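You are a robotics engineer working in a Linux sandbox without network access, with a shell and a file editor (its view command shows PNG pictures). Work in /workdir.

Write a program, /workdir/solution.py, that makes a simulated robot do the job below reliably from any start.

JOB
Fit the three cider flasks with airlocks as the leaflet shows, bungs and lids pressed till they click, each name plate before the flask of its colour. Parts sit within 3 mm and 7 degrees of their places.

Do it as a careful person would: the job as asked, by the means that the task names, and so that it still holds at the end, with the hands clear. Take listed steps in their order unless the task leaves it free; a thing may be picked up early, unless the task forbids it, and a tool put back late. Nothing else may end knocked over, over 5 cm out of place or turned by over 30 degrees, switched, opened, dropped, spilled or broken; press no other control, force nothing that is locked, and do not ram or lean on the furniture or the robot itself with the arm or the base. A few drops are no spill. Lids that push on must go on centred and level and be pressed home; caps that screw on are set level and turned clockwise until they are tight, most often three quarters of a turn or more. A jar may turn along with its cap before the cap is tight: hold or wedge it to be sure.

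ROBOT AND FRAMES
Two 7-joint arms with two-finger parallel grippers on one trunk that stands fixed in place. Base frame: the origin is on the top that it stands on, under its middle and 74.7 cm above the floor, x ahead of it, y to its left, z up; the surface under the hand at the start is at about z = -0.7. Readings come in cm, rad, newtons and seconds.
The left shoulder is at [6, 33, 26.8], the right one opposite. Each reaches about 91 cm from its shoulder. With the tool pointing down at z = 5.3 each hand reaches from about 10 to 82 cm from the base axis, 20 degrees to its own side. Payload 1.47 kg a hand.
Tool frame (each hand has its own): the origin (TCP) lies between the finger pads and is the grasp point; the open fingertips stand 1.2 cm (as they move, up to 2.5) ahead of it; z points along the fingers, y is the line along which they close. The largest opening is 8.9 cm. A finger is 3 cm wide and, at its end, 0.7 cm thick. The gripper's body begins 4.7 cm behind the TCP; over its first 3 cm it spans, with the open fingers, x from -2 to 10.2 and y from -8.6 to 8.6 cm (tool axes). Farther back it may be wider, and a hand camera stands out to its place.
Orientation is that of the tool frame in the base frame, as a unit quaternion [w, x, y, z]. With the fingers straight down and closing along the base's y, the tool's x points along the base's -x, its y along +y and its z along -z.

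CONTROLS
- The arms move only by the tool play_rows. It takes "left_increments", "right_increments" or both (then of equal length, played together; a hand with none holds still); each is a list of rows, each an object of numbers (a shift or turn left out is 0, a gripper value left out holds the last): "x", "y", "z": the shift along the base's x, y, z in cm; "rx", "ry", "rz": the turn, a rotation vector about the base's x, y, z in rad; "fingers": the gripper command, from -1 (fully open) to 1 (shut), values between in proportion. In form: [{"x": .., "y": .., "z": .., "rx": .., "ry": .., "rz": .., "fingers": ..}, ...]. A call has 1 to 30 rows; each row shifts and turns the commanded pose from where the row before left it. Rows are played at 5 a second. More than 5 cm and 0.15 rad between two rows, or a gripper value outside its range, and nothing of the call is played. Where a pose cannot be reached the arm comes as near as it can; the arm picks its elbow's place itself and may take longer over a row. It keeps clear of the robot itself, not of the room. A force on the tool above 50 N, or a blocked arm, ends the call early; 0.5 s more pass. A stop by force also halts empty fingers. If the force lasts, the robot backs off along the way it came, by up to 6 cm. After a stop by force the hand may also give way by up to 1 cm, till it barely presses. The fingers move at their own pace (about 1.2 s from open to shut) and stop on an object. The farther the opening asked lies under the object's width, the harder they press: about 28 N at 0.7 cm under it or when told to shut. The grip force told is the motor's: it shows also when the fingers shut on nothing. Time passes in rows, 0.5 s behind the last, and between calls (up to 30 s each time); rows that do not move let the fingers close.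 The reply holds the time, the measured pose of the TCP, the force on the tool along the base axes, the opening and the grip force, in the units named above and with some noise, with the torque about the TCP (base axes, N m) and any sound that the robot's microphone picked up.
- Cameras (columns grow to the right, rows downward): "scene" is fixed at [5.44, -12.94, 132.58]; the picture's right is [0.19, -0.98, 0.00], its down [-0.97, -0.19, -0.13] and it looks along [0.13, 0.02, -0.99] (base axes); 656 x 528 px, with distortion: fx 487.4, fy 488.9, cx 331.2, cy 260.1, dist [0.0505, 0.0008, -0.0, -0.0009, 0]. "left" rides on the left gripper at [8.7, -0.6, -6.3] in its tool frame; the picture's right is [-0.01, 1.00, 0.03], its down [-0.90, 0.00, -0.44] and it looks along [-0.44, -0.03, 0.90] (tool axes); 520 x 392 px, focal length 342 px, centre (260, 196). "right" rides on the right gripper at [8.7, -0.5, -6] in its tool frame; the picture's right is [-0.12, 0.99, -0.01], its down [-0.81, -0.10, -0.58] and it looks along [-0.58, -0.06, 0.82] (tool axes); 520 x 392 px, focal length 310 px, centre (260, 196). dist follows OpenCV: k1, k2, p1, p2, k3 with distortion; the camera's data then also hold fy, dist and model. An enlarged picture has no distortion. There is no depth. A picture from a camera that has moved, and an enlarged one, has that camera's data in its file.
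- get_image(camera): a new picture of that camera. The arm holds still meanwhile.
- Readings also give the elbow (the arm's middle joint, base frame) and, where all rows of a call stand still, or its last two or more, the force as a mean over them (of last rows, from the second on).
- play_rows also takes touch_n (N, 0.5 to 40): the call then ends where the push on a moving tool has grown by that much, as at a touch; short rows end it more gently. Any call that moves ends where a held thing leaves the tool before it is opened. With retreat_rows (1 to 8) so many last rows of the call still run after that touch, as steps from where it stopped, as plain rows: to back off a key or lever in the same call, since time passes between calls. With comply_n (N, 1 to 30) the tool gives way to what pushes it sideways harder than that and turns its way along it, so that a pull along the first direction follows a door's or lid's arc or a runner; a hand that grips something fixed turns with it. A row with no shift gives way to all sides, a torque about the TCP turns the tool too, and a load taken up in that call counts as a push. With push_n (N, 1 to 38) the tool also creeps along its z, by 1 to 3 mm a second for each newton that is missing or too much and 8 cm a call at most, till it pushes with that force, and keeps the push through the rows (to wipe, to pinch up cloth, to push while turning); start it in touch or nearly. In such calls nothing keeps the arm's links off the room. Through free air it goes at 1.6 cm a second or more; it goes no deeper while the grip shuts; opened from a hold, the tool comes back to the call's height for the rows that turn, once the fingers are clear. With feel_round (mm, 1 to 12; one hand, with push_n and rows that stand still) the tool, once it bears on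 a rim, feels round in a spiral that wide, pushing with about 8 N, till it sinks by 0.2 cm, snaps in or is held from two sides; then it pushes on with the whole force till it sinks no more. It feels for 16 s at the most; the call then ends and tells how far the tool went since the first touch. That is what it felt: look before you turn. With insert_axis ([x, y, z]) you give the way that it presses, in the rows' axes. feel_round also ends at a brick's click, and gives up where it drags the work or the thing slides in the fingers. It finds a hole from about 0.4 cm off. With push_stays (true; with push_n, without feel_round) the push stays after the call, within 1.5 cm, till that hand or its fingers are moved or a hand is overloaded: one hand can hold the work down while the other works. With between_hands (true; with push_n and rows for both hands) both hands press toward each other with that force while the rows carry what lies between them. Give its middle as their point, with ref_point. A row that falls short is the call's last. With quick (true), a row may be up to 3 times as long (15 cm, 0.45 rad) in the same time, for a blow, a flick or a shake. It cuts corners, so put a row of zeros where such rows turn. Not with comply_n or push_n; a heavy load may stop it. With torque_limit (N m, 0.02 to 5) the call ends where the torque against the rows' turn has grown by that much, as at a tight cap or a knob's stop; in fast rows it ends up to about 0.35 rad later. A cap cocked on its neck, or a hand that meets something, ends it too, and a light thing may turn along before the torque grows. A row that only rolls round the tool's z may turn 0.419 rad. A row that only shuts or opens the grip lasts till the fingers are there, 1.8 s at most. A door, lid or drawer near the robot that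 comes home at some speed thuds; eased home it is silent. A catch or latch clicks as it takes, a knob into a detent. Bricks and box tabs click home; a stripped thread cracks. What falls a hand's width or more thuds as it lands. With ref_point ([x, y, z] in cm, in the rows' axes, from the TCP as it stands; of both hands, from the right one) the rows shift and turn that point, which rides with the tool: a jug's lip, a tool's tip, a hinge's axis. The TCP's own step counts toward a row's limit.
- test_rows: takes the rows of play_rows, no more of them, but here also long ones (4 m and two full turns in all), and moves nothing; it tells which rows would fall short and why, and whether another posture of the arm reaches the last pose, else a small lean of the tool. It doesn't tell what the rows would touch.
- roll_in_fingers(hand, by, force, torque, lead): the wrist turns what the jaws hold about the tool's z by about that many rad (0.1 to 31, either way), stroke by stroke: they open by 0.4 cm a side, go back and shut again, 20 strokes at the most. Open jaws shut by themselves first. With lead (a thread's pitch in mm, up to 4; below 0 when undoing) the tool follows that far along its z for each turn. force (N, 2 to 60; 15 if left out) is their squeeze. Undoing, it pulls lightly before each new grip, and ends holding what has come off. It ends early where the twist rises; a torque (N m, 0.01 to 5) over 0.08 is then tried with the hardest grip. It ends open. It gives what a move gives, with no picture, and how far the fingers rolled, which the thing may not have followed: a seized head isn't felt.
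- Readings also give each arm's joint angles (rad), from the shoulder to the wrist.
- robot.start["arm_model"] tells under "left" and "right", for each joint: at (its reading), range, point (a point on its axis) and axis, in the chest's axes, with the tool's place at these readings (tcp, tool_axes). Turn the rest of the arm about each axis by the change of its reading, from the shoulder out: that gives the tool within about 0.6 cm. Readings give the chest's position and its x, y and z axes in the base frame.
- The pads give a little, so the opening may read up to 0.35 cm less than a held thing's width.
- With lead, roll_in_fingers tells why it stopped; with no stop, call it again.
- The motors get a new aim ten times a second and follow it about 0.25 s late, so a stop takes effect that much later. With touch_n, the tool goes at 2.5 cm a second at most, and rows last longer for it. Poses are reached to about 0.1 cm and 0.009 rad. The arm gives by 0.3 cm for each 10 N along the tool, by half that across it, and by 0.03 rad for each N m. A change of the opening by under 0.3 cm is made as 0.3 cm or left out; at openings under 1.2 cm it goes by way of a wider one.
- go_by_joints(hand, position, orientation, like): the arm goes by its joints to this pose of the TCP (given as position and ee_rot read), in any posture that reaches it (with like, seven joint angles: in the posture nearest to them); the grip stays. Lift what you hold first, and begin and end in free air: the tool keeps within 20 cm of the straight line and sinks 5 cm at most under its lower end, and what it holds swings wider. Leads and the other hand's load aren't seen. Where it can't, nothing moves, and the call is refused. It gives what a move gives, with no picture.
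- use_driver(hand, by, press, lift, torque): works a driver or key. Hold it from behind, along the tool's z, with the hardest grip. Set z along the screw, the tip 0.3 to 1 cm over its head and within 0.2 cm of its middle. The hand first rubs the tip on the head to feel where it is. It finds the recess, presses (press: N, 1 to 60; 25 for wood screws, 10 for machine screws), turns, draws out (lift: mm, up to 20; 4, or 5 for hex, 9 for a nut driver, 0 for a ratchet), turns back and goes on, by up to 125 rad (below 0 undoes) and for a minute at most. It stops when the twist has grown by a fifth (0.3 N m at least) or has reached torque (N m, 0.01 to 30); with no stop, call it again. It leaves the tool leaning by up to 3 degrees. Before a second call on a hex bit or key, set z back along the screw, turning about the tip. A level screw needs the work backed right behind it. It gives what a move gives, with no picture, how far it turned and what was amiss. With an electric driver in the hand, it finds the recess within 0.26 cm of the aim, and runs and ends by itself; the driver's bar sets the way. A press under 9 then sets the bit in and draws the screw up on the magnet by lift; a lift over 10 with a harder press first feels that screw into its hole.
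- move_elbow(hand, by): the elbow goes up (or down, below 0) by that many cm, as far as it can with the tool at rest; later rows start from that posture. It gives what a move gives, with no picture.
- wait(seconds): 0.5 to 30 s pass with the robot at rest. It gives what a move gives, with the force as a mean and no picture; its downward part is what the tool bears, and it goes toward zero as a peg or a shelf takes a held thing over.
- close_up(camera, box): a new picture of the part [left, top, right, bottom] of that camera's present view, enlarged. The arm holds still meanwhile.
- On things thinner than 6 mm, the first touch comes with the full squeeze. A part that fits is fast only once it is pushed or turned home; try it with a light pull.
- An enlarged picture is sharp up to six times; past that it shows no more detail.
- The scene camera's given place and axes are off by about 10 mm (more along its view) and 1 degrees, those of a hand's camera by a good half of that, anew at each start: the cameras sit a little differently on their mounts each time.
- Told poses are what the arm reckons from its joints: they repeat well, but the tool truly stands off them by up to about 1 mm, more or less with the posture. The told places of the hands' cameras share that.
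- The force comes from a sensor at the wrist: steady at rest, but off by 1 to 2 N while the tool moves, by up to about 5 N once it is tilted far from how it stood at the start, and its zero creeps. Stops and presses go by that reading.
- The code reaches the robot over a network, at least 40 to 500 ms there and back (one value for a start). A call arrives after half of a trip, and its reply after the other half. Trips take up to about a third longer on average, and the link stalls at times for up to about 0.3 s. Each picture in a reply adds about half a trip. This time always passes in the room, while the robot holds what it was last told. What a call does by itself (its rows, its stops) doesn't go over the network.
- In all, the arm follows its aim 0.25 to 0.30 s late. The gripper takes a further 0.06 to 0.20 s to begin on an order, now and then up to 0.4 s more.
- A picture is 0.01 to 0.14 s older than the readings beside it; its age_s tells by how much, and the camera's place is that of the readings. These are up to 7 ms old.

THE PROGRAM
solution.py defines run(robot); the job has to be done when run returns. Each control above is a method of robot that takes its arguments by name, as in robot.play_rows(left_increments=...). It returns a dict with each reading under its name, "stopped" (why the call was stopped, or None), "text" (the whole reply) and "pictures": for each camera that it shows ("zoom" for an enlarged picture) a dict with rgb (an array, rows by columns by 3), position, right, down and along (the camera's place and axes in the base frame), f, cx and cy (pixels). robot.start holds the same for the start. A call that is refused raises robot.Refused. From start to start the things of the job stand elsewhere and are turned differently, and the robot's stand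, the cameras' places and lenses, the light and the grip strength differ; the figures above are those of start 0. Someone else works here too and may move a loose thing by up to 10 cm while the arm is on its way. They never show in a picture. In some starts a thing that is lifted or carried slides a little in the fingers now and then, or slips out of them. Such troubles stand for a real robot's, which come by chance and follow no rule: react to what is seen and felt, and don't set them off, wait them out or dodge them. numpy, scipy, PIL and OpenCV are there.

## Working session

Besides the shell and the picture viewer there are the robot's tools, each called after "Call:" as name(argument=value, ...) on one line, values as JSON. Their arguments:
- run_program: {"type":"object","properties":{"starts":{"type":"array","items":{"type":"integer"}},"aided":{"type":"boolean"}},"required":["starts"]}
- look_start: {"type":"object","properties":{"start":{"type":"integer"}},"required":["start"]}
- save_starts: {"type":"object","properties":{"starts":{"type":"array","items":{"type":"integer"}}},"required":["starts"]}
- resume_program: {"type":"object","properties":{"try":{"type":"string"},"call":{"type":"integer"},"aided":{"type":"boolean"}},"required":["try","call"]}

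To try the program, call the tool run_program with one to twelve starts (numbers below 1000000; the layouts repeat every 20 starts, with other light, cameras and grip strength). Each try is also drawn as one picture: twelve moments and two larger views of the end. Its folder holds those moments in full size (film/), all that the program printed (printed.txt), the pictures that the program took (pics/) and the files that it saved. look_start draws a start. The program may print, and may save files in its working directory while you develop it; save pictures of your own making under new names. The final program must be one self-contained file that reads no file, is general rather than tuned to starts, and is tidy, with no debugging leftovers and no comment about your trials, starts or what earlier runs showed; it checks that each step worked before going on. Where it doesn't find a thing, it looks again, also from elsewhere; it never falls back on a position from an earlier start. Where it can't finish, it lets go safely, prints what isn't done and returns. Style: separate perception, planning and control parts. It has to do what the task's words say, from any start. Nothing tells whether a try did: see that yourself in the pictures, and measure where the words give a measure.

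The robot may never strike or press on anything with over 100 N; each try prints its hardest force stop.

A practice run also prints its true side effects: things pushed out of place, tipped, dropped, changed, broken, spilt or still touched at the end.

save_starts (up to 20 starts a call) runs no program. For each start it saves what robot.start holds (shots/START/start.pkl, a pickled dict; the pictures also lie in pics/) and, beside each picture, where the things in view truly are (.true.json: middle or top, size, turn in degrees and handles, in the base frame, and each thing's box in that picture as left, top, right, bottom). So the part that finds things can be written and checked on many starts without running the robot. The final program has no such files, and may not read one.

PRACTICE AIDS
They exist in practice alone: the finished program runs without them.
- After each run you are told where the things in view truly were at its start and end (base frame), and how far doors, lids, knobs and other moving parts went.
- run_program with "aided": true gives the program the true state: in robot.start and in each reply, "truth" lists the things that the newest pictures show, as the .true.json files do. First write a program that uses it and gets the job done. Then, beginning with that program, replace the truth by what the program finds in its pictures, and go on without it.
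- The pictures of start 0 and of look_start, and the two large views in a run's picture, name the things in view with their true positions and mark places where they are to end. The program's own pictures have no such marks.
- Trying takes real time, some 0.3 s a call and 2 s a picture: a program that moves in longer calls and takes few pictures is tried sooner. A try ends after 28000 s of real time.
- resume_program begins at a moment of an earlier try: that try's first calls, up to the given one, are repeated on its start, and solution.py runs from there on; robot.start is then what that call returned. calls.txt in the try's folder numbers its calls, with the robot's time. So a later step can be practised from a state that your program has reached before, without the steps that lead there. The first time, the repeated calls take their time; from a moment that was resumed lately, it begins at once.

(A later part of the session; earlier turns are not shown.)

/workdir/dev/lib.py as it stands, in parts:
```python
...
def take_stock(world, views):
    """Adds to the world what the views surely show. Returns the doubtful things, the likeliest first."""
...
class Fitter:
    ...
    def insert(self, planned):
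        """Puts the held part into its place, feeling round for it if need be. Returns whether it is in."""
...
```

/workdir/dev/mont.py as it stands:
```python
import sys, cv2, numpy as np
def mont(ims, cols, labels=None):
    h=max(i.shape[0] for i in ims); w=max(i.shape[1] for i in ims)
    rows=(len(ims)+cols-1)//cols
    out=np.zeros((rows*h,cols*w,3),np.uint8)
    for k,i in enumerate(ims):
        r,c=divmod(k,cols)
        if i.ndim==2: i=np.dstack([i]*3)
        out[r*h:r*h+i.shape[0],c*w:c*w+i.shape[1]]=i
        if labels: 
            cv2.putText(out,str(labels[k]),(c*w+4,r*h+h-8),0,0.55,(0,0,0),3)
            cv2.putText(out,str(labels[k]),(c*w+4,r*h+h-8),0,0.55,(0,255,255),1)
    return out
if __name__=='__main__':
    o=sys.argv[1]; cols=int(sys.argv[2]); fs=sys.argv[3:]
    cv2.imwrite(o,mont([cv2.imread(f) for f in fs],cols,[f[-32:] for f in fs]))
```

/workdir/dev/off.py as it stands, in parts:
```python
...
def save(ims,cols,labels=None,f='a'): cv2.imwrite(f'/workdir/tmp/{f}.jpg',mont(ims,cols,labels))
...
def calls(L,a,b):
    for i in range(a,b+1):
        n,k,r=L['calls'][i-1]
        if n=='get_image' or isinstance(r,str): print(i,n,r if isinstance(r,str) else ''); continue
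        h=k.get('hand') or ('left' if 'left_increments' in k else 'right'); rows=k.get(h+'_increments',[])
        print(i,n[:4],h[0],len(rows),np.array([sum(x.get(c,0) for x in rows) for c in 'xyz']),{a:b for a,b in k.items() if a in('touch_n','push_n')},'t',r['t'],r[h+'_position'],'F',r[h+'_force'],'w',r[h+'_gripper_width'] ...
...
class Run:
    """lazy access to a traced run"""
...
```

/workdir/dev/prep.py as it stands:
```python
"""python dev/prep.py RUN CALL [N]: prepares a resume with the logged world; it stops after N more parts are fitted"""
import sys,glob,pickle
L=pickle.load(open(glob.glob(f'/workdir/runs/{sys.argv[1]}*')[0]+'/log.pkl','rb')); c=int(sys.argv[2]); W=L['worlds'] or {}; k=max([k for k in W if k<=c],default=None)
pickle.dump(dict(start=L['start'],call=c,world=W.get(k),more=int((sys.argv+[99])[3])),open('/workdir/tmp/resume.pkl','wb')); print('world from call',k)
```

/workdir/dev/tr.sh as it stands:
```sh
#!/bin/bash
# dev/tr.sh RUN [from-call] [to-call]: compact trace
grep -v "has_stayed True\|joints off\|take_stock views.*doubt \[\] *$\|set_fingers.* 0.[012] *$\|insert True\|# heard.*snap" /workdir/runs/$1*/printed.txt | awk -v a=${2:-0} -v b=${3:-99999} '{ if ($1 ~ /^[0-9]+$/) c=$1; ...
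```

Call:
resume_program(try="025_start106", call=269, aided=true)

```text
start 106: the program ran to its end; ended at 660 s after 62 calls; force stops 0; side effects: none; picture: runs/026_start106/film.png
truly, at the start (base frame, cm): airlock cup middle [52.0, 15.4, 3.4], turned 28.0 degrees; airlock bell middle [9.7, -4.5, 1.4], turned 102.0 degrees; red name plate middle [39.0, -57.2, 2.4], turned 87.0 degrees; airlock cup middle [18.2, -16.3, 3.4], turned 9.0 degrees; yellow name plate middle [38.6, -64.5, 2.4], turned -93.0 degrees; airlock cup middle [42.9, 3.8, 3.4], turned 71.0 degrees; airlock bell middle [32.5, 26.9, 1.4], turned 178.0 degrees; green name plate middle [38.2, -71.8, 2.4], turned -93.0 degrees; rubber bung middle [52.1, -47.4, 1.1], turned -85.0 degrees; airlock lid middle [47.9, -4.5, 0.9], turned -71.0 degrees; rubber bung middle [49.8, -59.6, 1.1], turned 72.0 degrees; airlock lid middle [57.5, -18.3, 0.9], turned -110.0 degrees; rubber bung middle [36.1, 10.3, 1.1], turned -135.0 degrees; airlock lid middle [58.1, -64.8, 0.9], turned 150.0 degrees; airlock rest middle [29.2, 10.0, 2.3], turned -83.0 degrees
truly, at the end (base frame, cm): airlock cup middle [38.0, -24.2, 19.0], turned -10.0 degrees; airlock bell middle [9.7, -4.5, 1.4], turned 102.0 degrees; red name plate middle [27.4, -13.7, 2.3], turned -83.0 degrees; airlock cup middle [39.4, -35.8, 19.0], turned 37.0 degrees; airlock bell middle [23.2, -65.4, 1.4], turned -43.0 degrees; yellow name plate middle [28.6, -25.3, 2.3], turned -83.0 degrees; airlock cup middle [36.5, -12.6, 19.0], turned 48.0 degrees; airlock bell middle [32.5, 26.9, 1.4], turned 178.0 degrees; green name plate middle [30.3, -37.0, 2.3], turned 97.0 degrees; rubber bung middle [36.5, -12.6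, 16.3], turned -34.0 degrees; airlock lid middle [47.9, -4.5, 0.9], turned -71.0 degrees; rubber bung middle [39.4, -35.8, 16.3], turned 97.0 degrees; airlock lid middle [57.5, -18.3, 0.9], turned -110.0 degrees; rubber bung middle [38.0, -24.2, 16.3], turned -169.0 degrees; airlock lid middle [58.1, -64.8, 0.9], turned 150.0 degrees
 272  541 next_transfer ======== left cup@[ 14.18 -25.99   1.68]/90 w4.0 tilt 15->15 seat False q[1.02 0.59 0.37 1.95 0.   0.46 2.25] q[ 0.59  0.47 -0.06  1.99  0.    0.94 -0.1 ] 
 273  545 set_fingers 5.26 -> 5.20 0.1 
 279  560 follow_up cup@[ 14.22 -26.06   1.68]/90 err[-0.08 -0.16  0.08]/90 share 1.00 like 0.58 losses [] 
 281  565 has_stayed True 
 284  570 set_fingers 3.16 -> 3.72 15.3 
 291  584 find_held moved [ 0.16  0.07 -0.34] 9.7deg err[ 0.11 -0.29  0.37]/101 
 293  586 find_held moved [ 0.05 -0.    0.06] 0.0deg err[ 0.16 -0.35  0.27]/92 
 295  591 sink 4.0 -> 0.22 side [ 0.07 -0.  ] clicks 0 
 296  593 set_fingers 4.66 -> 4.67 0.0 
 299  598 next_transfer ======== right cup@[44.67 10.83  1.68]/90 w3.9 tilt 30->60 seat True q[ 1.07  0.7  -0.02  1.68 -0.65  0.94 -1.01] q[ 1.22  0.42 -1.    1.97 -0.33  1.74  2.42] (2s)
 300  601 set_fingers 5.19 -> 5.20 0.0 
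 306  614 follow_up cup@[44.61 11.09  1.68]/90 err[ 0.01 -0.01  0.08]/90 share 1.00 like 0.67 losses [] 
 308  617 has_stayed True 
 311  623 set_fingers 3.09 -> 3.72 15.8 
 319  637 find_held moved [-0.02  0.1  -0.03] 0.2deg err[-0.08  0.11  0.07]/0 
 319  637 rack_offset [-0.34  0.09 -0.1 ] 
 321  641 sink 4.0 -> 2.42 side [0.07 0.04] clicks 0 
 322  642 sink 8.0 -> 2.31 side [0.1  0.07] clicks 0 
  # stop 323 stopped in row 10 (right hand): it sank and bears again, or is held from two sides; the commanded pose is now the measured one
 323  646 insert True clicks 0 
 324  648 sink 12 -> 0.00 side [0.01 0.02] clicks 0 
 325  649 set_fingers 4.59 -> 4.56 0.0 
 328  652 rack_offset [0.06 0.08 0.01] 
 328  652 find_seated [-0.03  0.    0.  ]/0 err[-0.05 -0.13 -0.06]/0 
Not done: the bell of the left flask, the lid of the left flask, the bell of the middle flask, the lid of the middle flask, the bell of the right flask, the lid of the right flask.
  # calls 331 pics 10 sim 660 robot wall 142 own 5
```

```bash
cd /workdir; python dev/prep.py 025_start107 71 1
```

```text
world from call 71
```

Call:
resume_program(try="025_start107", call=71, aided=true)

```text
start 107: the program ran to its end; ended at 311 s after 80 calls; force stops 0; side effects: none; picture: runs/027_start107/film.png
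truly, at the start (base frame, cm): airlock cup middle [36.4, 9.9, 2.8], turned 82.0 degrees; airlock bell middle [14.1, 17.3, 0.8], turned 115.0 degrees; red name plate middle [47.6, -50.6, 1.8], turned 87.0 degrees; airlock cup middle [36.0, 15.4, 1.1], turned 71.0 degrees; airlock bell middle [10.2, -1.9, 0.8], turned 173.0 degrees; yellow name plate middle [47.2, -57.8, 1.8], turned 87.0 degrees; airlock cup middle [49.0, -8.2, 2.8], turned 1.0 degrees; airlock bell middle [27.6, -47.7, 0.8], turned 138.0 degrees; green name plate middle [46.9, -65.1, 1.8], turned 87.0 degrees; rubber bung middle [62.2, -17.5, 0.5], turned -67.0 degrees; airlock lid middle [72.4, -36.7, 0.3], turned 100.0 degrees; rubber bung middle [59.1, -6.9, 0.5], turned 36.0 degrees; airlock lid middle [50.4, 3.5, 0.3], turned -79.0 degrees; rubber bung middle [45.8, 18.0, 0.5], turned 69.0 degrees; airlock lid middle [65.0, -50.8, 0.3], turned -72.0 degrees; airlock rest middle [26.0, 18.4, 0.4], turned -103.0 degrees
truly, at the end (base frame, cm): airlock cup middle [36.4, 9.9, 2.8], turned 82.0 degrees; airlock bell middle [14.1, 17.3, 0.8], turned 115.0 degrees; red name plate middle [47.6, -50.5, 1.8], turned 87.0 degrees; airlock cup middle [36.0, 15.4, 1.1], turned 71.0 degrees; airlock bell middle [10.2, -1.9, 0.8], turned 173.0 degrees; yellow name plate middle [30.9, -22.4, 1.7], turned 101.0 degrees; airlock cup middle [49.0, -8.2, 2.8], turned 1.0 degrees; airlock bell middle [27.6, -47.7, 0.8], turned 138.0 degrees; green name plate middle [46.8, -65.0, 1.8], turned 87.0 degrees; rubber bung middle [62.2, -17.5, 0.5], turned -67.0 degrees; airlock lid middle [72.4, -36.7, 0.3], turned 100.0 degrees; rubber bung middle [59.1, -6.9, 0.5], turned 36.0 degrees; airlock lid middle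 [50.4, 3.5, 0.3], turned -79.0 degrees; rubber bung middle [45.8, 18.0, 0.5], turned 69.0 degrees; airlock lid middle [65.0, -50.8, 0.3], turned -72.0 degrees
low_up yellow name plate@[ 31.68 -22.13   1.11]/90 err[-0.02 -0.13  0.11]/90 share 1.00 like 0.58 losses [] 
  83  191 has_stayed True 
  86  195 set_fingers 3.26 -> 4.48 28.4 
  # joints off 90 left [ 1.37 -0.07 -0.01  1.8  -0.    1.43 -1.56] [ 1.17 -0.07  0.18  1.8   0.01  1.43 -1.58] None
  93  208 find_held moved [-0.02  0.04 -0.02] 0.3deg err[-0.15  0.02  0.11]/90 
  95  212 sink 4.0 -> 0.01 side [-0.   -0.05] clicks 0 
  96  213 set_fingers 5.18 -> 5.16 0.0 
  99  218 next_transfer ======== right yellow name plate@[ 16.57 -11.1   -0.36]/90 w4.5 tilt 30->60 seat False q[-0.6   0.31  1.39  2.7   0.    0.81  0.63] q[-2.11  1.04  0.85  1.8   0.    1.36 -2.3 ] 
 100  221 set_fingers 5.76 -> 5.76 0.1 
  # joints off 101 left [-0.14 -0.09  0.12  1.4   0.01  1.67 -0.79] [ 0.02 -0.09 -0.02  1.41 -0.01  1.66 -0.78] None
 106  234 follow_up yellow name plate@[ 16.61 -11.2   -0.36]/90 err[-0.09 -0.    0.14]/90 share 1.00 like 0.55 losses [] 
 108  238 has_stayed True 
 111  242 set_fingers 3.26 -> 4.48 28.0 
 119  258 find_held moved [0.12 0.01 0.12] 0.3deg err[-0.1  -0.13 -0.13]/0 
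 121  262 sink 4.0 -> -0.17 side [ 0.05 -0.03] clicks 0 
 122  264 set_fingers 5.18 -> 5.16 0.0 
 125  268 next_transfer ======== right yellow name plate@[ 27.81 -65.96   1.35]/0 w4.5 tilt 0->0 seat True q[-0.99  0.12 -0.    2.52  0.    0.5  -2.03] q[ 1.11 -0.38 -0.86  2.92 -0.57  0.54 -2.55] 
 126  272 set_fingers 5.76 -> 5.76 0.0 
 130  277 follow_up yellow name plate@[ 27.83 -66.11   1.35]/0 err[-0.07 -0.21  0.05]/0 share 1.00 like 0.53 losses [] 
 132  281 has_stayed True 
 135  285 set_fingers 3.26 -> 4.48 27.7 
 142  296 find_held moved [0.07 0.   0.07] 0.0deg err[ 0.07  0.04 -0.07]/0 
 142  296 rack_offset [0.02 0.05 0.  ] 
 144  300 sink 4.0 -> -0.08 side [ 0.05 -0.01] clicks 0 
 144  300 insert True clicks 0 
 145  302 sink 8 -> -0.01 side [0.01 0.  ] clicks 0 
 146  303 set_fingers 5.18 -> 5.16 0.0 
 149  305 rack_offset [ 0.09  0.09 -0.  ] 
 149  305 find_seated [-0.03 -0.04  0.  ]/0 err[-0.06 -0.1   0.12]/0 
Not done: the name plate of the left flask, the bung of the left flask, the cup of the left flask, the bell of the left flask, the lid of the left flask, the bung of the middle flask, the cup of the middle flask, the bell of the middle flask, the lid of the middle flask, the name plate of the right flask, the bung of the right flask, the cup of the right flask, the bell of the right flask, the lid of the right flask.
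  # calls 151 pics 12 sim 311 robot wall 151 own 5
```

```bash
cd /workdir; cat > dev/odd.sh <<'E'
#!/bin/bash
# dev/odd.sh RUN...: only the unusual lines of traces
for d in "$@"; do for r in /workdir/runs/$d*; do echo "== $(basename $r)"; /workdir/dev/tr.sh $(basename $r) | grep "Setback\|# \|False\|None *$\|Giving\|Not done\|All three\|Error\|take_stock.*\[(" | grep -v "press_home" | cut -c1-130; done; done
E
chmod +x dev/odd.sh
```

```text
(no output)
```

Call:
run_program(starts=[108,109,111,113], aided=true)

```text
start 108: the program ran to its end; ended at 1298 s after 546 calls; force stops 0; side effects: none; picture: runs/028_start108/film.png
truly, at the start (base frame, cm): airlock cup middle [43.0, 35.0, 3.6], turned 62.0 degrees; airlock bell middle [52.1, -3.1, 1.6], turned 22.0 degrees; airlock cup middle [11.7, 20.3, 3.6], turned 70.0 degrees; airlock bell middle [23.6, 34.7, 1.6], turned 9.0 degrees; yellow name plate middle [40.4, -33.5, 2.6], turned -79.0 degrees; airlock cup middle [47.9, 25.8, 3.6], turned 85.0 degrees; airlock bell middle [13.7, 11.4, 1.6], turned -69.0 degrees; green name plate middle [38.9, -26.2, 2.6], turned 103.0 degrees; rubber bung middle [54.0, -34.9, 1.3], turned 5.0 degrees; airlock lid middle [46.9, -19.7, 1.0], turned -117.0 degrees; rubber bung middle [26.2, 51.3, 1.3], turned -19.0 degrees; airlock lid middle [51.3, 9.7, 1.0], turned -158.0 degrees; rubber bung middle [42.7, -48.1, 1.3], turned -37.0 degrees; airlock lid middle [40.3, 23.3, 1.0], turned -71.0 degrees; airlock rest middle [33.3, 37.2, 1.2], turned -90.0 degrees; slotted block middle [40.4, -33.5, 0.6], turned -79.0 degrees
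truly, at the end (base frame, cm): airlock cup middle [35.0, 0.0, 19.6], turned 13.0 degrees; airlock bell middle [34.1, -12.0, 21.9], turned 33.0 degrees; red name plate middle [26.4, 12.6, 2.5], turned -94.0 degrees; airlock cup middle [34.2, -12.0, 19.6], turned 82.0 degrees; yellow name plate middle [25.6, 0.6, 2.5], turned 86.0 degrees; airlock cup middle [35.8, 12.1, 19.6], turned 67.0 degrees; airlock bell middle [35.5, 11.9, 21.9], turned -86.0 degrees; green name plate middle [53.7, -25.5, 0.2], turned -119.0 degrees; rubber bung middle [35.8, 12.0, 16.9], turned 58.0 degrees; airlock lid middle [34.2, -12.0, 23.4], turned -106.0 degrees; rubber bung middle [35.0, 0.0, 16.9], turned -115.0 degrees; airlock lid middle [35.8, 12.1, 23.4], turned -153.0 degrees; rubber bung middle [34.2, -12.0, 16.9], turned 17.0 degrees; airlock lid middle [35.0, 0.0, 23.4], turned -94.0 degrees
0.14]/0 
 473 1157 next_transfer ======== right lid@[40.3  23.39  1.01]/0 w4.1 tilt 0->0 seat True q[ 1.02  0.88  0.    1.3  -0.    0.96 -1.07] q[ 0.85 -0.12 -0.    2.08 -0.    1.17 -0.92] 
 474 1160 set_fingers 5.43 -> 5.38 0.0 
 477 1165 follow_up lid@[40.32 23.33  1.01]/0 err[0.02 0.03 0.01]/0 share 1.00 like 0.53 losses [[ 39.   -26.26   1.88] [11.59 20.21  1.88]] 
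 479 1170 has_stayed True 
 482 1176 set_fingers 2.63 -> 4.02 28.3 
 489 1187 find_held moved [0.05 0.08 0.05] 0.3deg err[ 0.12 -0.03 -0.05]/0 
 489 1187 rack_offset [ 0.07 -0.11  0.05] 
 491 1193 sink 4.0 -> 0.22 side [0.01 0.03] clicks 3 
 491 1193 insert True clicks 3 
  # heard 492 snap
 492 1195 sink 28.0 -> -0.13 side [-0.03  0.01] clicks 4 
 493 1197 set_fingers 4.83 -> 4.80 0.1 
 496 1202 next_transfer ======== right lid@[51.16  9.78  1.01]/0 w4.1 tilt 0->0 seat True q[ 0.76  0.74 -0.    1.54 -0.    0.86 -0.81] q[ 0.98  0.22  0.    1.69 -0.    1.24 -0.78] 
 497 1204 set_fingers 5.43 -> 5.38 0.1 
 500 1209 follow_up lid@[51.36  9.6   1.01]/0 err[ 0.06 -0.1   0.01]/0 share 1.00 like 0.54 losses [[ 39.   -26.26   1.88] [11.59 20.21  1.88]] 
 502 1214 has_stayed True 
 505 1221 set_fingers 2.63 -> 4.25 27.7 
 512 1232 find_held moved [-0.12  0.05  0.82] 0.1deg err[ 0.09 -0.13 -0.2 ]/1 
 512 1232 rack_offset [ 0.03 -0.    0.05] 
 514 1235 find_held moved [-0. -0. -0.] 0.1deg err[ 0.13 -0.09 -0.18]/1 
 514 1235 rack_offset [ 0.03 -0.01  0.05] 
 516 1240 sink 4.0 -> 0.07 side [0.04 0.02] clicks 4 
 516 1240 insert True clicks 4 
  # heard 517 snap
 517 1243 sink 28.0 -> -0.10 side [-0.01  0.06] clicks 5 
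 518 1245 set_fingers 4.83 -> 4.84 0.0 
 521 1249 next_transfer ======== right lid@[ 46.9  -19.49   1.01]/0 w4.1 tilt 0->0 seat True q[ 0.32  0.23 -0.    2.39 -0.    0.52 -0.73] q[ 0.64 -0.42 -0.    2.36 -0.    1.2  -0.6 ] 
 522 1251 set_fingers 5.43 -> 5.42 0.1 
 525 1256 follow_up lid@[ 46.93 -19.73   1.01]/0 err[ 0.03 -0.03  0.01]/0 share 1.00 like 0.50 losses [[ 39.   -26.26   1.88] [11.59 20.21  1.88]] 
 527 1261 has_stayed True 
 530 1267 set_fingers 2.63 -> 4.29 27.7 
 537 1277 find_held moved [0.06 0.09 0.07] 0.2deg err[ 0.11 -0.07 -0.12]/0 
 537 1277 rack_offset [ 0.05 -0.22 -0.01] 
 539 1283 sink 4.0 -> 0.30 side [-0.01  0.04] clicks 5 
 539 1283 insert True clicks 5 
  # heard 540 snap
 540 1285 sink 28.0 -> -0.10 side [0.03 0.08] clicks 6 
 541 1287 set_fingers 4.95 -> 4.91 0.1 
Not done: the name plate of the right flask.
  # calls 546 pics 105 sim 1298 robot wall 1362 own 232

start 109: the program ran to its end; ended at 725 s after 415 calls; force stops 0; side effects: tf plate yellow on the floor; picture: runs/028_start109/film.png
truly, at the start (base frame, cm): airlock cup middle [2.8, 19.4, 4.2], turned 75.0 degrees; airlock bell middle [36.7, 4.2, 1.9], turned -86.0 degrees; red name plate middle [66.5, -58.5, 3.1], turned 127.0 degrees; airlock cup middle [46.2, -5.9, 4.2], turned 26.0 degrees; airlock bell middle [48.7, 0.7, 1.9], turned 41.0 degrees; yellow name plate middle [61.4, -51.8, 3.1], turned 127.0 degrees; airlock cup middle [32.1, 23.9, 4.2], turned 54.0 degrees; airlock bell middle [19.4, 22.9, 1.9], turned 66.0 degrees; green name plate middle [56.3, -45.1, 3.1], turned 127.0 degrees; rubber bung middle [27.1, 9.6, 1.6], turned -145.0 degrees; airlock lid middle [64.3, -35.9, 1.3], turned 155.0 degrees; rubber bung middle [50.9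, -14.5, 1.6], turned 64.0 degrees; airlock lid middle [37.5, 14.4, 1.3], turned 126.0 degrees; rubber bung middle [48.4, -48.7, 1.6], turned -155.0 degrees; airlock lid middle [71.5, -34.5, 1.3], turned -99.0 degrees; leaflet middle [50.7, 27.2, 13.5], turned -56.0 degrees
truly, at the end (base frame, cm): airlock cup middle [40.0, -18.6, 22.1], turned -10.0 degrees; airlock bell middle [32.4, -7.4, 24.7], turned -98.0 degrees; red name plate middle [23.6, -13.6, 3.0], turned 125.0 degrees; airlock cup middle [47.6, -29.7, 22.1], turned 0.0 degrees; yellow name plate middle [-82.2, -25.1, -73.6], turned -44.0 degrees; airlock cup middle [32.3, -7.5, 22.1], turned 16.0 degrees; airlock bell middle [39.9, -18.7, 24.7], turned 12.0 degrees; green name plate middle [39.0, -35.7, 3.0], turned -55.0 degrees; rubber bung middle [40.0, -18.6, 19.1], turned 174.0 degrees; airlock lid middle [32.3, -7.5, 26.4], turned -155.0 degrees; rubber bung middle [32.3, -7.5, 19.1], turned 80.0 degrees; airlock lid middle [40.0, -18.6, 26.4], turned 87.0 degrees; rubber bung middle [47.7, -29.7, 19.1], turned -136.0 degrees; airlock lid middle [47.6, -29.7, 26.4], turned -101.0 degrees
seated [-0.12  0.04 -0.  ]/0 err[-0.08  0.07 -0.07]/0 
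 343  615 next_transfer ======== right lid@[37.63 14.2   1.31]/0 w4.7 tilt 0->0 seat True q[ 0.98  0.58 -0.    1.82  0.    0.74 -0.07] q[ 0.4  -0.37  0.    2.24  0.    1.27  0.06] 
 344  617 set_fingers 5.95 -> 5.93 0.2 
 347  621 follow_up lid@[37.47 14.44  1.31]/0 err[-0.03  0.04  0.01]/0 share 1.00 like 0.45 losses [[ 61.24 -51.78   2.03]] 
 349  625 has_stayed True 
 352  630 set_fingers 3.15 -> 4.75 27.7 
 359  638 find_held moved [-0.17 -0.05  0.29] 0.1deg err[-0.13  0.09 -0.3 ]/0 
 359  638 rack_offset [-0.15  0.07  0.04] 
 361  642 sink 4.0 -> 0.05 side [ 0.04 -0.01] clicks 3 
 361  642 insert True clicks 3 
  # heard 362 snap
 362  645 sink 28.0 -> -0.07 side [0.01 0.05] clicks 4 
 363  646 set_fingers 5.45 -> 5.43 0.0 
 366  649 next_transfer ======== right lid@[ 64.31 -35.86   1.31]/0 w4.7 tilt 0->0 seat True q[-0.05  0.62 -0.    1.75  0.    0.77 -0.05] q[ 0.77 -0.38  0.    2.25  0.    1.28 -0.1 ] 
 367  651 set_fingers 5.95 -> 5.93 0.1 
 370  655 follow_up lid@[ 64.26 -35.85   1.31]/0 err[-0.04  0.05  0.01]/0 share 1.00 like 0.45 losses [[ 61.24 -51.78   2.03]] 
 372  660 has_stayed True 
 375  664 set_fingers 3.15 -> 4.71 27.4 
 382  674 find_held moved [-0.15 -0.05  0.29] 0.1deg err[-0.17 -0.1  -0.27]/0 
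 382  674 rack_offset [-0.21  0.07  0.02] 
 384  678 sink 4.0 -> 0.09 side [0.07 0.02] clicks 4 
 384  678 insert True clicks 4 
  # heard 385 snap
 385  680 sink 28.0 -> -0.12 side [ 0.01 -0.02] clicks 5 
 386  682 set_fingers 5.41 -> 5.40 0.0 
 389  685 next_transfer ======== right lid@[ 71.67 -34.54   1.31]/0 w4.7 tilt 0->0 seat True q[-0.02  0.86 -0.    1.33  0.    0.96 -0.02] q[ 0.08 -0.2   0.    2.09  0.    1.26 -0.  ] 
 390  686 set_fingers 5.95 -> 6.00 0.0 
 393  691 follow_up lid@[ 71.53 -34.45   1.31]/0 err[0.03 0.05 0.01]/0 share 1.00 like 0.45 losses [[ 61.24 -51.78   2.03]] 
 395  695 has_stayed True 
 398  699 set_fingers 3.15 -> 4.41 27.9 
 405  710 find_held moved [ 0.11 -0.08  0.11] 0.1deg err[ 0.05  0.06 -0.11]/1 
 405  710 rack_offset [-0.03 -0.02  0.03] 
 407  711 find_held moved [ 0.01 -0.01  0.01] 0.3deg err[ 0.07  0.09 -0.06]/0 
 407  711 rack_offset [-0.01 -0.    0.02] 
 409  715 sink 4.0 -> 0.22 side [0.06 0.04] clicks 5 
 409  715 insert True clicks 5 
  # heard 410 snap
 410  717 sink 28.0 -> -0.11 side [0.05 0.  ] clicks 6 
 411  719 set_fingers 5.35 -> 5.40 0.0 
Not done: the name plate of the middle flask.
  # calls 415 pics 67 sim 725 robot wall 786 own 119

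start 111: the program ran to its end; ended at 1163 s after 520 calls; force stops 0; side effects: none; picture: runs/028_start111/film.png
truly, at the start (base frame, cm): airlock cup middle [53.2, -15.1, 3.9], turned 123.0 degrees; airlock bell middle [84.6, 1.8, 1.8], turned 74.0 degrees; red name plate middle [16.7, 14.5, 2.9], turned -166.0 degrees; airlock cup middle [60.7, 13.4, 3.9], turned 34.0 degrees; airlock bell middle [75.2, -9.1, 1.8], turned -53.0 degrees; airlock cup middle [46.3, 9.6, 3.9], turned 37.0 degrees; airlock bell middle [78.5, -22.8, 1.8], turned 121.0 degrees; rubber bung middle [16.5, -13.9, 1.5], turned 59.0 degrees; airlock lid middle [43.5, -13.4, 1.2], turned -154.0 degrees; rubber bung middle [5.2, -17.6, 1.5], turned 146.0 degrees; airlock lid middle [38.8, -29.9, 1.2], turned -145.0 degrees; rubber bung middle [-15.9, 3.5, 1.5], turned -1.0 degrees; airlock lid middle [32.5, -13.3, 1.2], turned -84.0 degrees
truly, at the end (base frame, cm): airlock cup middle [49.4, -3.5, 20.7], turned 136.0 degrees; red name plate middle [49.7, 6.3, 2.8], turned 177.0 degrees; airlock cup middle [36.7, -2.9, 20.7], turned 2.0 degrees; airlock bell middle [24.1, -2.2, 23.1], turned -99.0 degrees; yellow name plate middle [37.2, 7.0, 2.8], turned 178.0 degrees; airlock cup middle [24.1, -2.4, 20.7], turned 5.0 degrees; green name plate middle [24.6, 7.4, 2.8], turned -3.0 degrees; rubber bung middle [36.7, -3.0, 17.9], turned 88.0 degrees; airlock lid middle [36.7, -2.9, 24.7], turned -138.0 degrees; rubber bung middle [49.4, -3.5, 17.9], turned 101.0 degrees; airlock lid middle [49.4, -3.5, 24.7], turned -123.0 degrees; rubber bung middle [24.1, -2.4, 17.9], turned 70.0 degrees; airlock lid middle [24.1, -2.4, 24.7], turned -83.0 degrees
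-0.03 -0.02 -0.05]/0 
 447 1033 next_transfer ======== right lid@[ 43.49 -13.5    1.21]/0 w4.3 tilt 0->0 seat True q[ 0.48  0.2  -0.    2.42  0.    0.52  1.79] q[ 0.77 -0.16  0.    2.09  0.    1.21  1.87] 
 448 1035 set_fingers 5.63 -> 5.59 0.0 
 451 1040 follow_up lid@[ 43.42 -13.37   1.21]/0 err[-0.08  0.03  0.01]/0 share 1.00 like 0.51 losses [] 
 453 1045 has_stayed True 
 456 1050 set_fingers 2.83 -> 4.20 28.0 
 463 1059 find_held moved [ 0.04 -0.01  0.05] 0.2deg err[-0.03  0.04 -0.01]/0 
 463 1059 rack_offset [-0.02  0.17  0.06] 
 465 1064 sink 4.0 -> 0.22 side [0.02 0.04] clicks 3 
 465 1064 insert True clicks 3 
  # heard 466 snap
 466 1066 sink 28.0 -> -0.15 side [ 0.04 -0.08] clicks 4 
 467 1068 set_fingers 5.03 -> 5.09 0.1 
 470 1071 next_transfer ======== right lid@[ 38.79 -29.86   1.21]/0 w4.3 tilt 0->0 seat True q[ 0.09 -0.04  0.    2.75  0.    0.43  1.93] q[ 0.6   0.16 -0.    1.73  0.    1.26  1.95] 
 471 1073 set_fingers 5.63 -> 5.59 0.0 
 474 1078 follow_up lid@[ 38.75 -29.84   1.21]/0 err[-0.05  0.06  0.01]/0 share 1.00 like 0.49 losses [] 
 476 1083 has_stayed True 
 479 1087 set_fingers 2.83 -> 4.20 28.1 
 486 1097 find_held moved [-0.   -0.01 -0.  ] 0.1deg err[ 0.04  0.04 -0.05]/1 
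 486 1097 rack_offset [0.14 0.14 0.07] 
 488 1102 sink 4.0 -> 0.26 side [0.07 0.02] clicks 4 
 488 1102 insert True clicks 4 
  # heard 489 snap
 489 1104 sink 28.0 -> -0.09 side [-0.01 -0.11] clicks 5 
 490 1106 set_fingers 5.03 -> 5.04 0.0 
 493 1109 next_transfer ======== left lid@[ 32.59 -13.19   1.21]/0 w4.3 tilt 15->15 seat True q[1.05 0.65 0.   1.66 0.   1.1  0.  ] q[ 1.13 -0.04 -0.03  1.93  0.    1.52  0.01] 
 494 1113 set_fingers 5.63 -> 5.69 0.1 
  # joints off 495 right [ 0.17 -0.1   0.    1.    0.    2.03  0.  ] [ 0.31 -0.1  -0.12  1.   -0.02  2.03  0.01] None
 499 1125 follow_up lid@[ 32.52 -13.23   1.21]/0 err[0.02 0.07 0.01]/0 share 1.00 like 0.36 losses [] 
 501 1131 has_stayed True 
 504 1135 set_fingers 2.83 -> 4.08 28.4 
 511 1144 find_held moved [-0.02 -0.01 -0.02] 0.1deg err[-0.01 -0.    0.01]/1 
 511 1144 rack_offset [-0.08  0.14  0.12] 
 513 1149 sink 4.0 -> 0.15 side [ 0.08 -0.11] clicks 5 
 513 1149 insert True clicks 5 
  # heard 514 snap
 514 1151 sink 28.0 -> -0.09 side [-0.02 -0.01] clicks 6 
 515 1153 set_fingers 5.03 -> 5.04 0.1 
  # joints off 519 left [-0.2  -0.03  0.06  1.28 -0.    1.9   0.  ] [ 0.31 -0.03 -0.44  1.28 -0.02  1.9   0.02] None
All three flasks are fitted.
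  # calls 520 pics 74 sim 1162 robot wall 1143 own 361

start 113: the program ran to its end; ended at 754 s after 484 calls; force stops 0; side effects: none; picture: runs/028_start113/film.png
truly, at the start (base frame, cm): airlock cup middle [36.1, 51.3, 3.8], turned 108.0 degrees; airlock bell middle [28.9, -30.7, 1.6], turned -175.0 degrees; red name plate middle [33.9, -17.9, 2.7], turned 96.0 degrees; airlock cup middle [51.7, 58.1, 3.8], turned 65.0 degrees; airlock bell middle [17.7, 68.7, 1.6], turned 80.0 degrees; yellow name plate middle [34.7, -26.1, 2.7], turned -84.0 degrees; airlock cup middle [47.7, 68.8, 3.8], turned -50.0 degrees; airlock bell middle [49.2, 26.3, 1.6], turned -25.0 degrees; green name plate middle [33.1, -9.8, 2.7], turned -84.0 degrees; rubber bung middle [49.8, 8.4, 1.3], turned -134.0 degrees; airlock lid middle [40.2, 59.0, 1.0], turned -90.0 degrees; rubber bung middle [47.6, -9.1, 1.3], turned -79.0 degrees; airlock lid middle [46.9, -23.3, 1.0], turned 109.0 degrees; rubber bung middle [41.0, 66.8, 1.3], turned 124.0 degrees; airlock lid middle [58.4, 42.6, 1.0], turned 172.0 degrees; airlock rest middle [27.8, 57.8, 1.2], turned -93.0 degrees
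truly, at the end (base frame, cm): airlock cup middle [35.0, 10.2, 21.3], turned 37.0 degrees; airlock bell middle [34.6, 10.2, 23.8], turned -143.0 degrees; red name plate middle [22.8, 35.7, 2.6], turned 94.0 degrees; yellow name plate middle [23.8, 22.5, 2.6], turned -86.0 degrees; airlock cup middle [34.0, 23.2, 21.3], turned -106.0 degrees; green name plate middle [24.7, 9.4, 2.6], turned -86.0 degrees; airlock lid middle [34.0, 23.2, 25.4], turned -146.0 degrees; rubber bung middle [35.0, 10.2, 18.3], turned -80.0 degrees; airlock lid middle [35.0, 10.2, 25.4], turned 129.0 degrees; rubber bung middle [34.1, 23.3, 18.3], turned 47.0 degrees; airlock lid middle [33.1, 36.3, 25.4], turned 154.0 degrees
 missing [] doubt [] (2s)
 411  645 next_transfer ======== left lid@[41.77 57.88  0.95]/0 w4.5 tilt 0->0 seat True q[-0.61  0.24 -0.    2.38 -0.    0.52  1.22] q[ 0.33 -0.63 -0.    2.46 -0.    1.32  1.19] 
 412  650 set_fingers 5.80 -> 5.76 0.0 
 415  653 follow_up lid@[41.75 57.91  0.95]/0 err[-0.05  0.01 -0.05]/0 share 1.00 like 0.56 losses [[ 34.62 -25.99   1.71] [40.12 58.83  1.71]] 
 417  657 has_stayed True 
 420  661 set_fingers 3.00 -> 4.55 28.1 
 427  669 find_held moved [0.03 0.01 0.03] 0.2deg err[ 0.06 -0.01 -0.15]/0 
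 427  669 rack_offset [-0.1  -0.08 -0.03] 
 429  672 sink 4.0 -> 0.30 side [ 0.07 -0.04] clicks 3 
 429  672 insert True clicks 3 
  # heard 430 snap
 430  675 sink 28.0 -> -0.10 side [0.04 0.03] clicks 4 
 431  676 set_fingers 5.22 -> 5.24 0.1 
 434  679 next_transfer ======== left lid@[58.33 42.67  0.95]/0 w4.5 tilt 0->0 seat True q[-0.18  0.48 -0.    1.99 -0.    0.67  1.39] q[-0.12 -0.72 -0.    2.51 -0.    1.35  1.26] 
 435  680 set_fingers 5.82 -> 5.83 0.1 
 438  685 follow_up lid@[58.39 42.69  0.95]/0 err[-0.01  0.09 -0.05]/0 share 1.00 like 0.51 losses [[ 34.62 -25.99   1.71] [40.12 58.83  1.71]] 
 440  690 has_stayed True 
 443  694 set_fingers 3.02 -> 4.25 27.6 
 450  703 find_held moved [0.1  0.   0.11] 0.2deg err[ 0.03  0.07 -0.12]/0 
 450  703 rack_offset [-0.06  0.    0.07] 
 452  704 find_held moved [0.   0.01 0.  ] 0.2deg err[ 0.04  0.06 -0.17]/0 
 452  704 rack_offset [-0.03  0.    0.07] 
 454  708 sink 4.0 -> 0.15 side [ 0.03 -0.02] clicks 4 
 454  708 insert True clicks 4 
  # heard 455 snap
 455  710 sink 28.0 -> -0.10 side [0.05 0.03] clicks 5 
 456  712 set_fingers 5.22 -> 5.20 0.1 
 459  715 next_transfer ======== left lid@[ 46.71 -23.12   0.95]/0 w4.5 tilt 0->0 seat True q[ 0.94  1.03 -0.    1.03 -0.    1.08  1.21] q[ 0.66 -0.37  0.    2.26 -0.    1.25  1.26] 
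 460  717 set_fingers 5.82 -> 5.80 0.0 
 463  722 follow_up lid@[ 46.99 -23.25   0.95]/0 err[ 0.09  0.05 -0.05]/0 share 1.00 like 0.46 losses [[ 34.62 -25.99   1.71] [40.12 58.83  1.71]] 
 465  727 has_stayed True 
 468  731 set_fingers 3.02 -> 4.68 27.6 
 475  740 find_held moved [0.02 0.02 0.03] 0.2deg err[ 0.08  0.01 -0.11]/0 
 475  740 rack_offset [-0.12 -0.04 -0.02] 
 477  743 sink 4.0 -> 0.31 side [ 0.12 -0.  ] clicks 5 
 477  743 insert True clicks 5 
  # heard 478 snap
 478  745 sink 28.0 -> -0.08 side [ 0.02 -0.04] clicks 6 
 479  747 set_fingers 5.34 -> 5.33 0.0 
All three flasks are fitted.
  # calls 484 pics 79 sim 754 robot wall 812 own 114
```

```bash
cd /workdir; dev/odd.sh 028; dev/tr.sh 028_start109 30 50; cd tmp; cat > t1.py <<'E'
import sys; sys.path.insert(0,'/workdir/dev')
from off import *
R=Run('028_start109')
calls(R.L,37,46)
E
python t1.py
```

```text
== 028_start108
 25 58 take_stock views 10 missing [('red', 1)] doubt [red@[41.76 -40.96 2.56]/0 lid@[39.94 -4.73 3.48]/107] (31s)
Setback: the green has left the fingers.
 101 253 take_stock views 2 missing [('green', 1)] doubt [green@[40.21 -14.4 2.68]/0] 
 103 260 take_stock views 3 missing [('green', 1)] doubt [green@[40.21 -14.4 2.68]/0] (3s)
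 105 266 take_stock views 4 missing [('green', 1)] doubt [] (4s)
 107 274 take_stock views 5 missing [('green', 1)] doubt [] (4s)
 110 285 take_stock views 6 missing [('green', 1)] doubt [] (4s)
 112 293 take_stock views 7 missing [('green', 1)] doubt [] (4s)
 116 308 take_stock views 8 missing [('green', 1)] doubt [] (5s)
 119 319 take_stock views 9 missing [('green', 1)] doubt [] (5s)
 122 330 take_stock views 10 missing [('green', 1)] doubt [green@[-5.32 -56.79 2.68]/0] (5s)
 124 338 take_stock views 11 missing [('green', 1)] doubt [] (5s)
 127 350 take_stock views 12 missing [('green', 1)] doubt [] (5s)
 131 364 take_stock views 13 missing [('green', 1)] doubt [] (4s)
 133 372 take_stock views 14 missing [('green', 1)] doubt [] (5s)
 136 384 take_stock views 15 missing [('green', 1)] doubt [] (4s)
 # refused go_by_joints it found no way there; nothing moved
 143 404 take_stock views 16 missing [('green', 1)] doubt [] (5s)
 143 404 ==== None 
 # refused go_by_joints it found no way there; nothing moved
 149 420 take_stock views 1 missing [('green', 1)] doubt [green@[73.16 -58.66 2.68]/0 green@[63.74 -54.83 2.68]/0 green@[72.36 -66
 151 424 take_stock views 2 missing [('green', 1)] doubt [green@[73.42 -48.37 2.68]/0 green@[64.11 -45.06 2.68]/0] 
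 154 435 take_stock views 3 missing [('green', 1)] doubt [green@[73.42 -48.37 2.68]/0 green@[64.11 -45.06 2.68]/0] 
 158 446 take_stock views 4 missing [('green', 1)] doubt [green@[63.92 -45.55 2.68]/0] (3s)
 160 453 take_stock views 5 missing [('green', 1)] doubt [] (4s)
 162 461 take_stock views 6 missing [('green', 1)] doubt [green@[9.98 -60.8 2.68]/0 green@[-1.82 -50.14 2.68]/0 green@[-1.75 -61.2
 164 469 take_stock views 7 missing [('green', 1)] doubt [] (4s)
 167 480 take_stock views 8 missing [('green', 1)] doubt [] (4s)
 169 487 take_stock views 9 missing [('green', 1)] doubt [] (4s)
 # refused go_by_joints it found no way there; nothing moved
 176 505 take_stock views 10 missing [('green', 1)] doubt [] (4s)
 181 519 take_stock views 11 missing [('green', 1)] doubt [] (4s)
 185 533 take_stock views 12 missing [('green', 1)] doubt [green@[3.33 9.15 2.68]/0] (4s)
 191 552 take_stock views 13 missing [('green', 1)] doubt [] (4s)
 # refused go_by_joints it found no way there; nothing moved
 199 575 take_stock views 14 missing [('green', 1)] doubt [] (4s)
 # heard 201 thud, thud
 # heard 202 thud
 203 586 take_stock views 15 missing [('green', 1)] doubt [] (4s)
 206 596 take_stock views 16 missing [('green', 1)] doubt [] (4s)
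 206 596 ==== None 
 349 902 has_stayed False 
Setback: the cup has been moved.
 356 914 take_stock views 2 missing [('green', 1)] doubt [] (2s)
Not done: the of the right flask.
 # calls 546 pics 105 sim 1298 robot wall 1362 own 232
== 028_start109
 23 43 take_stock views 10 missing [('red', 1), ('cup', 1)] doubt [cup@[2.71 19.45 4.09]/0 red@[66.7 -58.75 2.95]/0 cup@[-9.01 -6.
Setback: the yellow has left the fingers.
 57 145 take_stock views 2 missing [('yellow', 1)] doubt [yellow@[55.41 -30.45 3.1]/0 yellow@[59.56 -46.85 3.1]/0] 
 59 150 ==== None 
 # heard 60 thud, thud, thud
 # stop 80 stopped in row 10 (right hand): it sank and bears again, or is held from two sides
 111 245 ==== None 
 # stop 131 stopped in row 10 (right hand): it sank and bears again, or is held from two sides
 # stop 235 stopped in row 10 (left hand): it sank and bears again, or is held from two sides
Not done: the of the middle flask.
 # calls 415 pics 67 sim 725 robot wall 786 own 119
== 028_start111
 24 51 take_stock views 10 missing [('yellow', 1), ('bung', 1), ('bell', 1)] doubt [bell@[84.17 1.8 1.76]/0 yellow@[0.78 10.93 2.8
 26 85 take_stock views 11 missing [('bung', 1)] doubt [] (17s)
 # refused go_by_joints it found no way there; nothing moved
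 35 120 take_stock views 12 missing [('bung', 1)] doubt [] (12s)
 35 120 take_stock views 12 missing [('bung', 1)] doubt [] (13s)
 35 120 take_stock views 12 missing [('bung', 1)] doubt [] (13s)
 35 120 take_stock views 12 missing [('bung', 1)] doubt [] (13s)
 41 163 take_stock views 13 missing [('bung', 1)] doubt [] (13s)
 46 186 take_stock views 14 missing [('bung', 1)] doubt [] (13s)
 50 206 take_stock views 15 missing [('bung', 1)] doubt [] (12s)
 51 227 take_stock views 15 missing [('bung', 1)] doubt [] (13s)
 53 253 take_stock views 16 missing [('bung', 1)] doubt [] (12s)
 59 285 take_stock views 17 missing [('bung', 1)] doubt [] (13s)
 63 314 take_stock views 18 missing [('bung', 1)] doubt [] (14s)
 147 506 insert_edge_on False c0 
All three flasks are fitted.
 # calls 520 pics 74 sim 1162 robot wall 1143 own 361
== 028_start113
 24 39 take_stock views 10 missing [('leaflet', 1)] doubt [leaflet@[66.33 68.43 14.11]/0 red@[31.37 30.35 2.63]/0 red@[39.03 4.86 
 # stop 48 stopped in row 8 (right hand): the held thing left the tool
 # heard 48 thud
Setback: the yellow has left the fingers.
Setback: the yellow is not home.
 # refused go_by_joints it found no way there; nothing moved
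 # refused go_by_joints it found no way there; nothing moved
 # stop 406 stopped in row 8 (left hand): the held thing left the tool
 # heard 406 thud
Setback: the lid has left the fingers.
All three flasks are fitted.
 # calls 484 pics 79 sim 754 robot wall 812 own 114
 34 109 sink 6.0 -> 0.17 c0 
 36 113 calibrate [37.48 -20.37 0.03] 1.075 0.71 
 36 113 ==== right yellow@[61.58 -52.07 3.12]/0 w5.2 tilt 0->0 seat True
 44 128 follow_up yellow@[61.32 -51.74 3.12]/0 err[-0.08 0.06 0.02]/0 s0.67 l0.51
 49 136 set_fingers 4.00 -> 5.21 28.0 
Setback: the yellow has left the fingers.
37 play r 2 [0 0 0] {} t 115.8 [13.03, -72.58, 63.55] F [-0.3, -0.7, -0.1] w 6.5 0.1  
38 go_b l 0 [0 0 0] {} t 118.1 [-16.86, 18.25, 44.48] F [0.0, -0.2, 0.3] w 2.01 0.0  
39 go_b l 0 [0 0 0] {} t 119.7 [2.57, 30.8, 57.72] F [-0.2, -0.3, 0.1] w 2.01 0.1  
40 go_b l 0 [0 0 0] {} t 121.5 [18.76, 16.51, 61.53] F [-0.4, -0.1, -0.1] w 2.01 0.0  
41 go_b l 0 [0 0 0] {} t 123.3 [45.13, 33.12, 62.63] F [-0.1, -0.6, -0.2] w 2.01 0.0  
42 go_b r 0 [0 0 0] {} t 125.3 [61.66, -51.91, 37.35] F [-0.4, -0.3, -0.4] w 6.5 0.0  
43 play r 8 [ -0.08  -0.16 -21.85] {} t 127.5 [61.56, -52.2, 15.65] F [0.0, 0.0, 0.2] w 6.5 0.0  
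44 get_image 
45 play r 14 [-0.24  0.46 -6.8 ] {'touch_n': 4.0} t 131.5 [61.26, -51.78, 8.66] F [0.0, -0.1, 0.0] w 6.5 0.0  
46 get_image 
```

```bash
cd /workdir/tmp; cat > t1.py <<'E'
import sys; sys.path.insert(0,'/workdir/dev')
from off import *
R=Run('028_start109')
calls(R.L,49,61)
R2=Run('028_start108'); print()
calls(R2.L,92,101); calls(R2.L,200,202)
save([cv2.resize(r.logs[c]['pic']['rgb'][...,::-1],None,fx=.8,fy=.8) for r,c in ((R,55),(R,57),(R2,99),(R2,101),(R2,110),(R2,199))],3)
E
python t1.py
```

```text
49 play r 2 [0 0 0] {} t 136.1 [61.33, -51.7, 6.03] F [-0.3, 0.0, 0.3] w 5.21 28.0  
50 play r 1 [-0.06 -0.1   1.92] {} t 136.9 [61.26, -51.79, 7.9] F [-0.2, 0.1, -0.2] w 5.21 2.1  
51 play r 1 [ 0.01 -0.01  0.05] {} t 137.9 [61.3, -51.8, 7.96] F [-0.3, 0.2, -0.3] w 5.21 28.2  
52 play r 3 [ 0.26 -0.4   7.69] {} t 139.2 [61.55, -52.18, 15.7] F [-0.5, 0.0, -0.2] w 5.21 27.8  
53 play r 8 [ 0.11  0.27 21.65] {} t 141.6 [61.62, -51.94, 37.33] F [-0.1, 0.0, 0.1] w 5.21 27.1  
54 go_b r 0 [0 0 0] {} t 143.4 [65.22, -52.39, 37.92] F [0.7, -0.7, -0.7] w 5.21 28.0  
55 get_image 
56 go_b r 0 [0 0 0] {} t 145.4 [54.51, -49.5, 37.54] F [1.0, -1.2, -1.0] w 5.21 27.9  
57 get_image 
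58 go_b r 0 [0 0 0] {} t 149.5 [24.65, -62.29, 34.47] F [0.3, -0.4, -0.4] w 5.21 28.3  
59 get_image 
60 play r 2 [0 0 0] {} t 156.3 [24.69, -62.24, 34.46] F [0.2, -0.5, -0.4] w 6.5 0.2  thud, thud, thud
61 go_b r 0 [0 0 0] {} t 159.2 [57.51, -54.76, 37.32] F [-0.2, 0.1, -0.4] w 6.5 0.1  

92 play r 4 [-0.02  0.   -1.87] {'touch_n': 4.0} t 238.0 [38.96, -26.22, 5.78] F [-0.3, 0.0, 0.1] w 5.93 0.1  
93 play r 2 [0 0 0] {} t 240.1 [38.95, -26.21, 5.79] F [-0.1, -0.1, 0.7] w 4.6 27.7  
94 play r 1 [ 0.01 -0.01  1.85] {} t 241.4 [39.04, -26.26, 7.67] F [-0.1, -0.2, 0.2] w 4.6 2.8  
95 play r 1 [-0.08  0.04 -0.03] {} t 242.8 [38.9, -26.23, 7.65] F [0.0, 0.0, -0.1] w 4.6 27.8  
96 play r 3 [0.9  0.26 7.58] {} t 244.4 [39.75, -25.9, 15.21] F [-0.2, -0.1, 0.1] w 4.6 27.6  
97 play r 8 [ 0.09 -0.14 21.88] {} t 247.0 [39.85, -26.15, 37.06] F [-0.1, -0.5, 0.2] w 4.6 28.0  
98 go_b r 0 [0 0 0] {} t 249.1 [47.65, -30.38, 37.45] F [0.2, 0.2, 0.5] w 4.6 28.0  
99 get_image 
100 go_b r 0 [0 0 0] {} t 253.2 [35.6, -22.61, 38.36] F [-0.3, -0.5, -0.1] w 4.6 28.0  
101 get_image 
200 go_b l 0 [0 0 0] {} t 581.6 [12.24, 69.01, 61.2] F [0.1, -0.6, -0.4] w 8.89 0.1  
201 go_b r 0 [0 0 0] {} t 583.7 [48.28, -57.87, 49.08] F [3.6, 5.2, -2.1] w 3.39 0.0 stopped (right hand): the held thing left the tool; the commanded pose is now the measured thud, thud
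202 go_b r 0 [0 0 0] {} t 586.1 [45.12, -3.04, 36.6] F [0.2, 0.0, 0.0] w 3.39 0.1  thud
```

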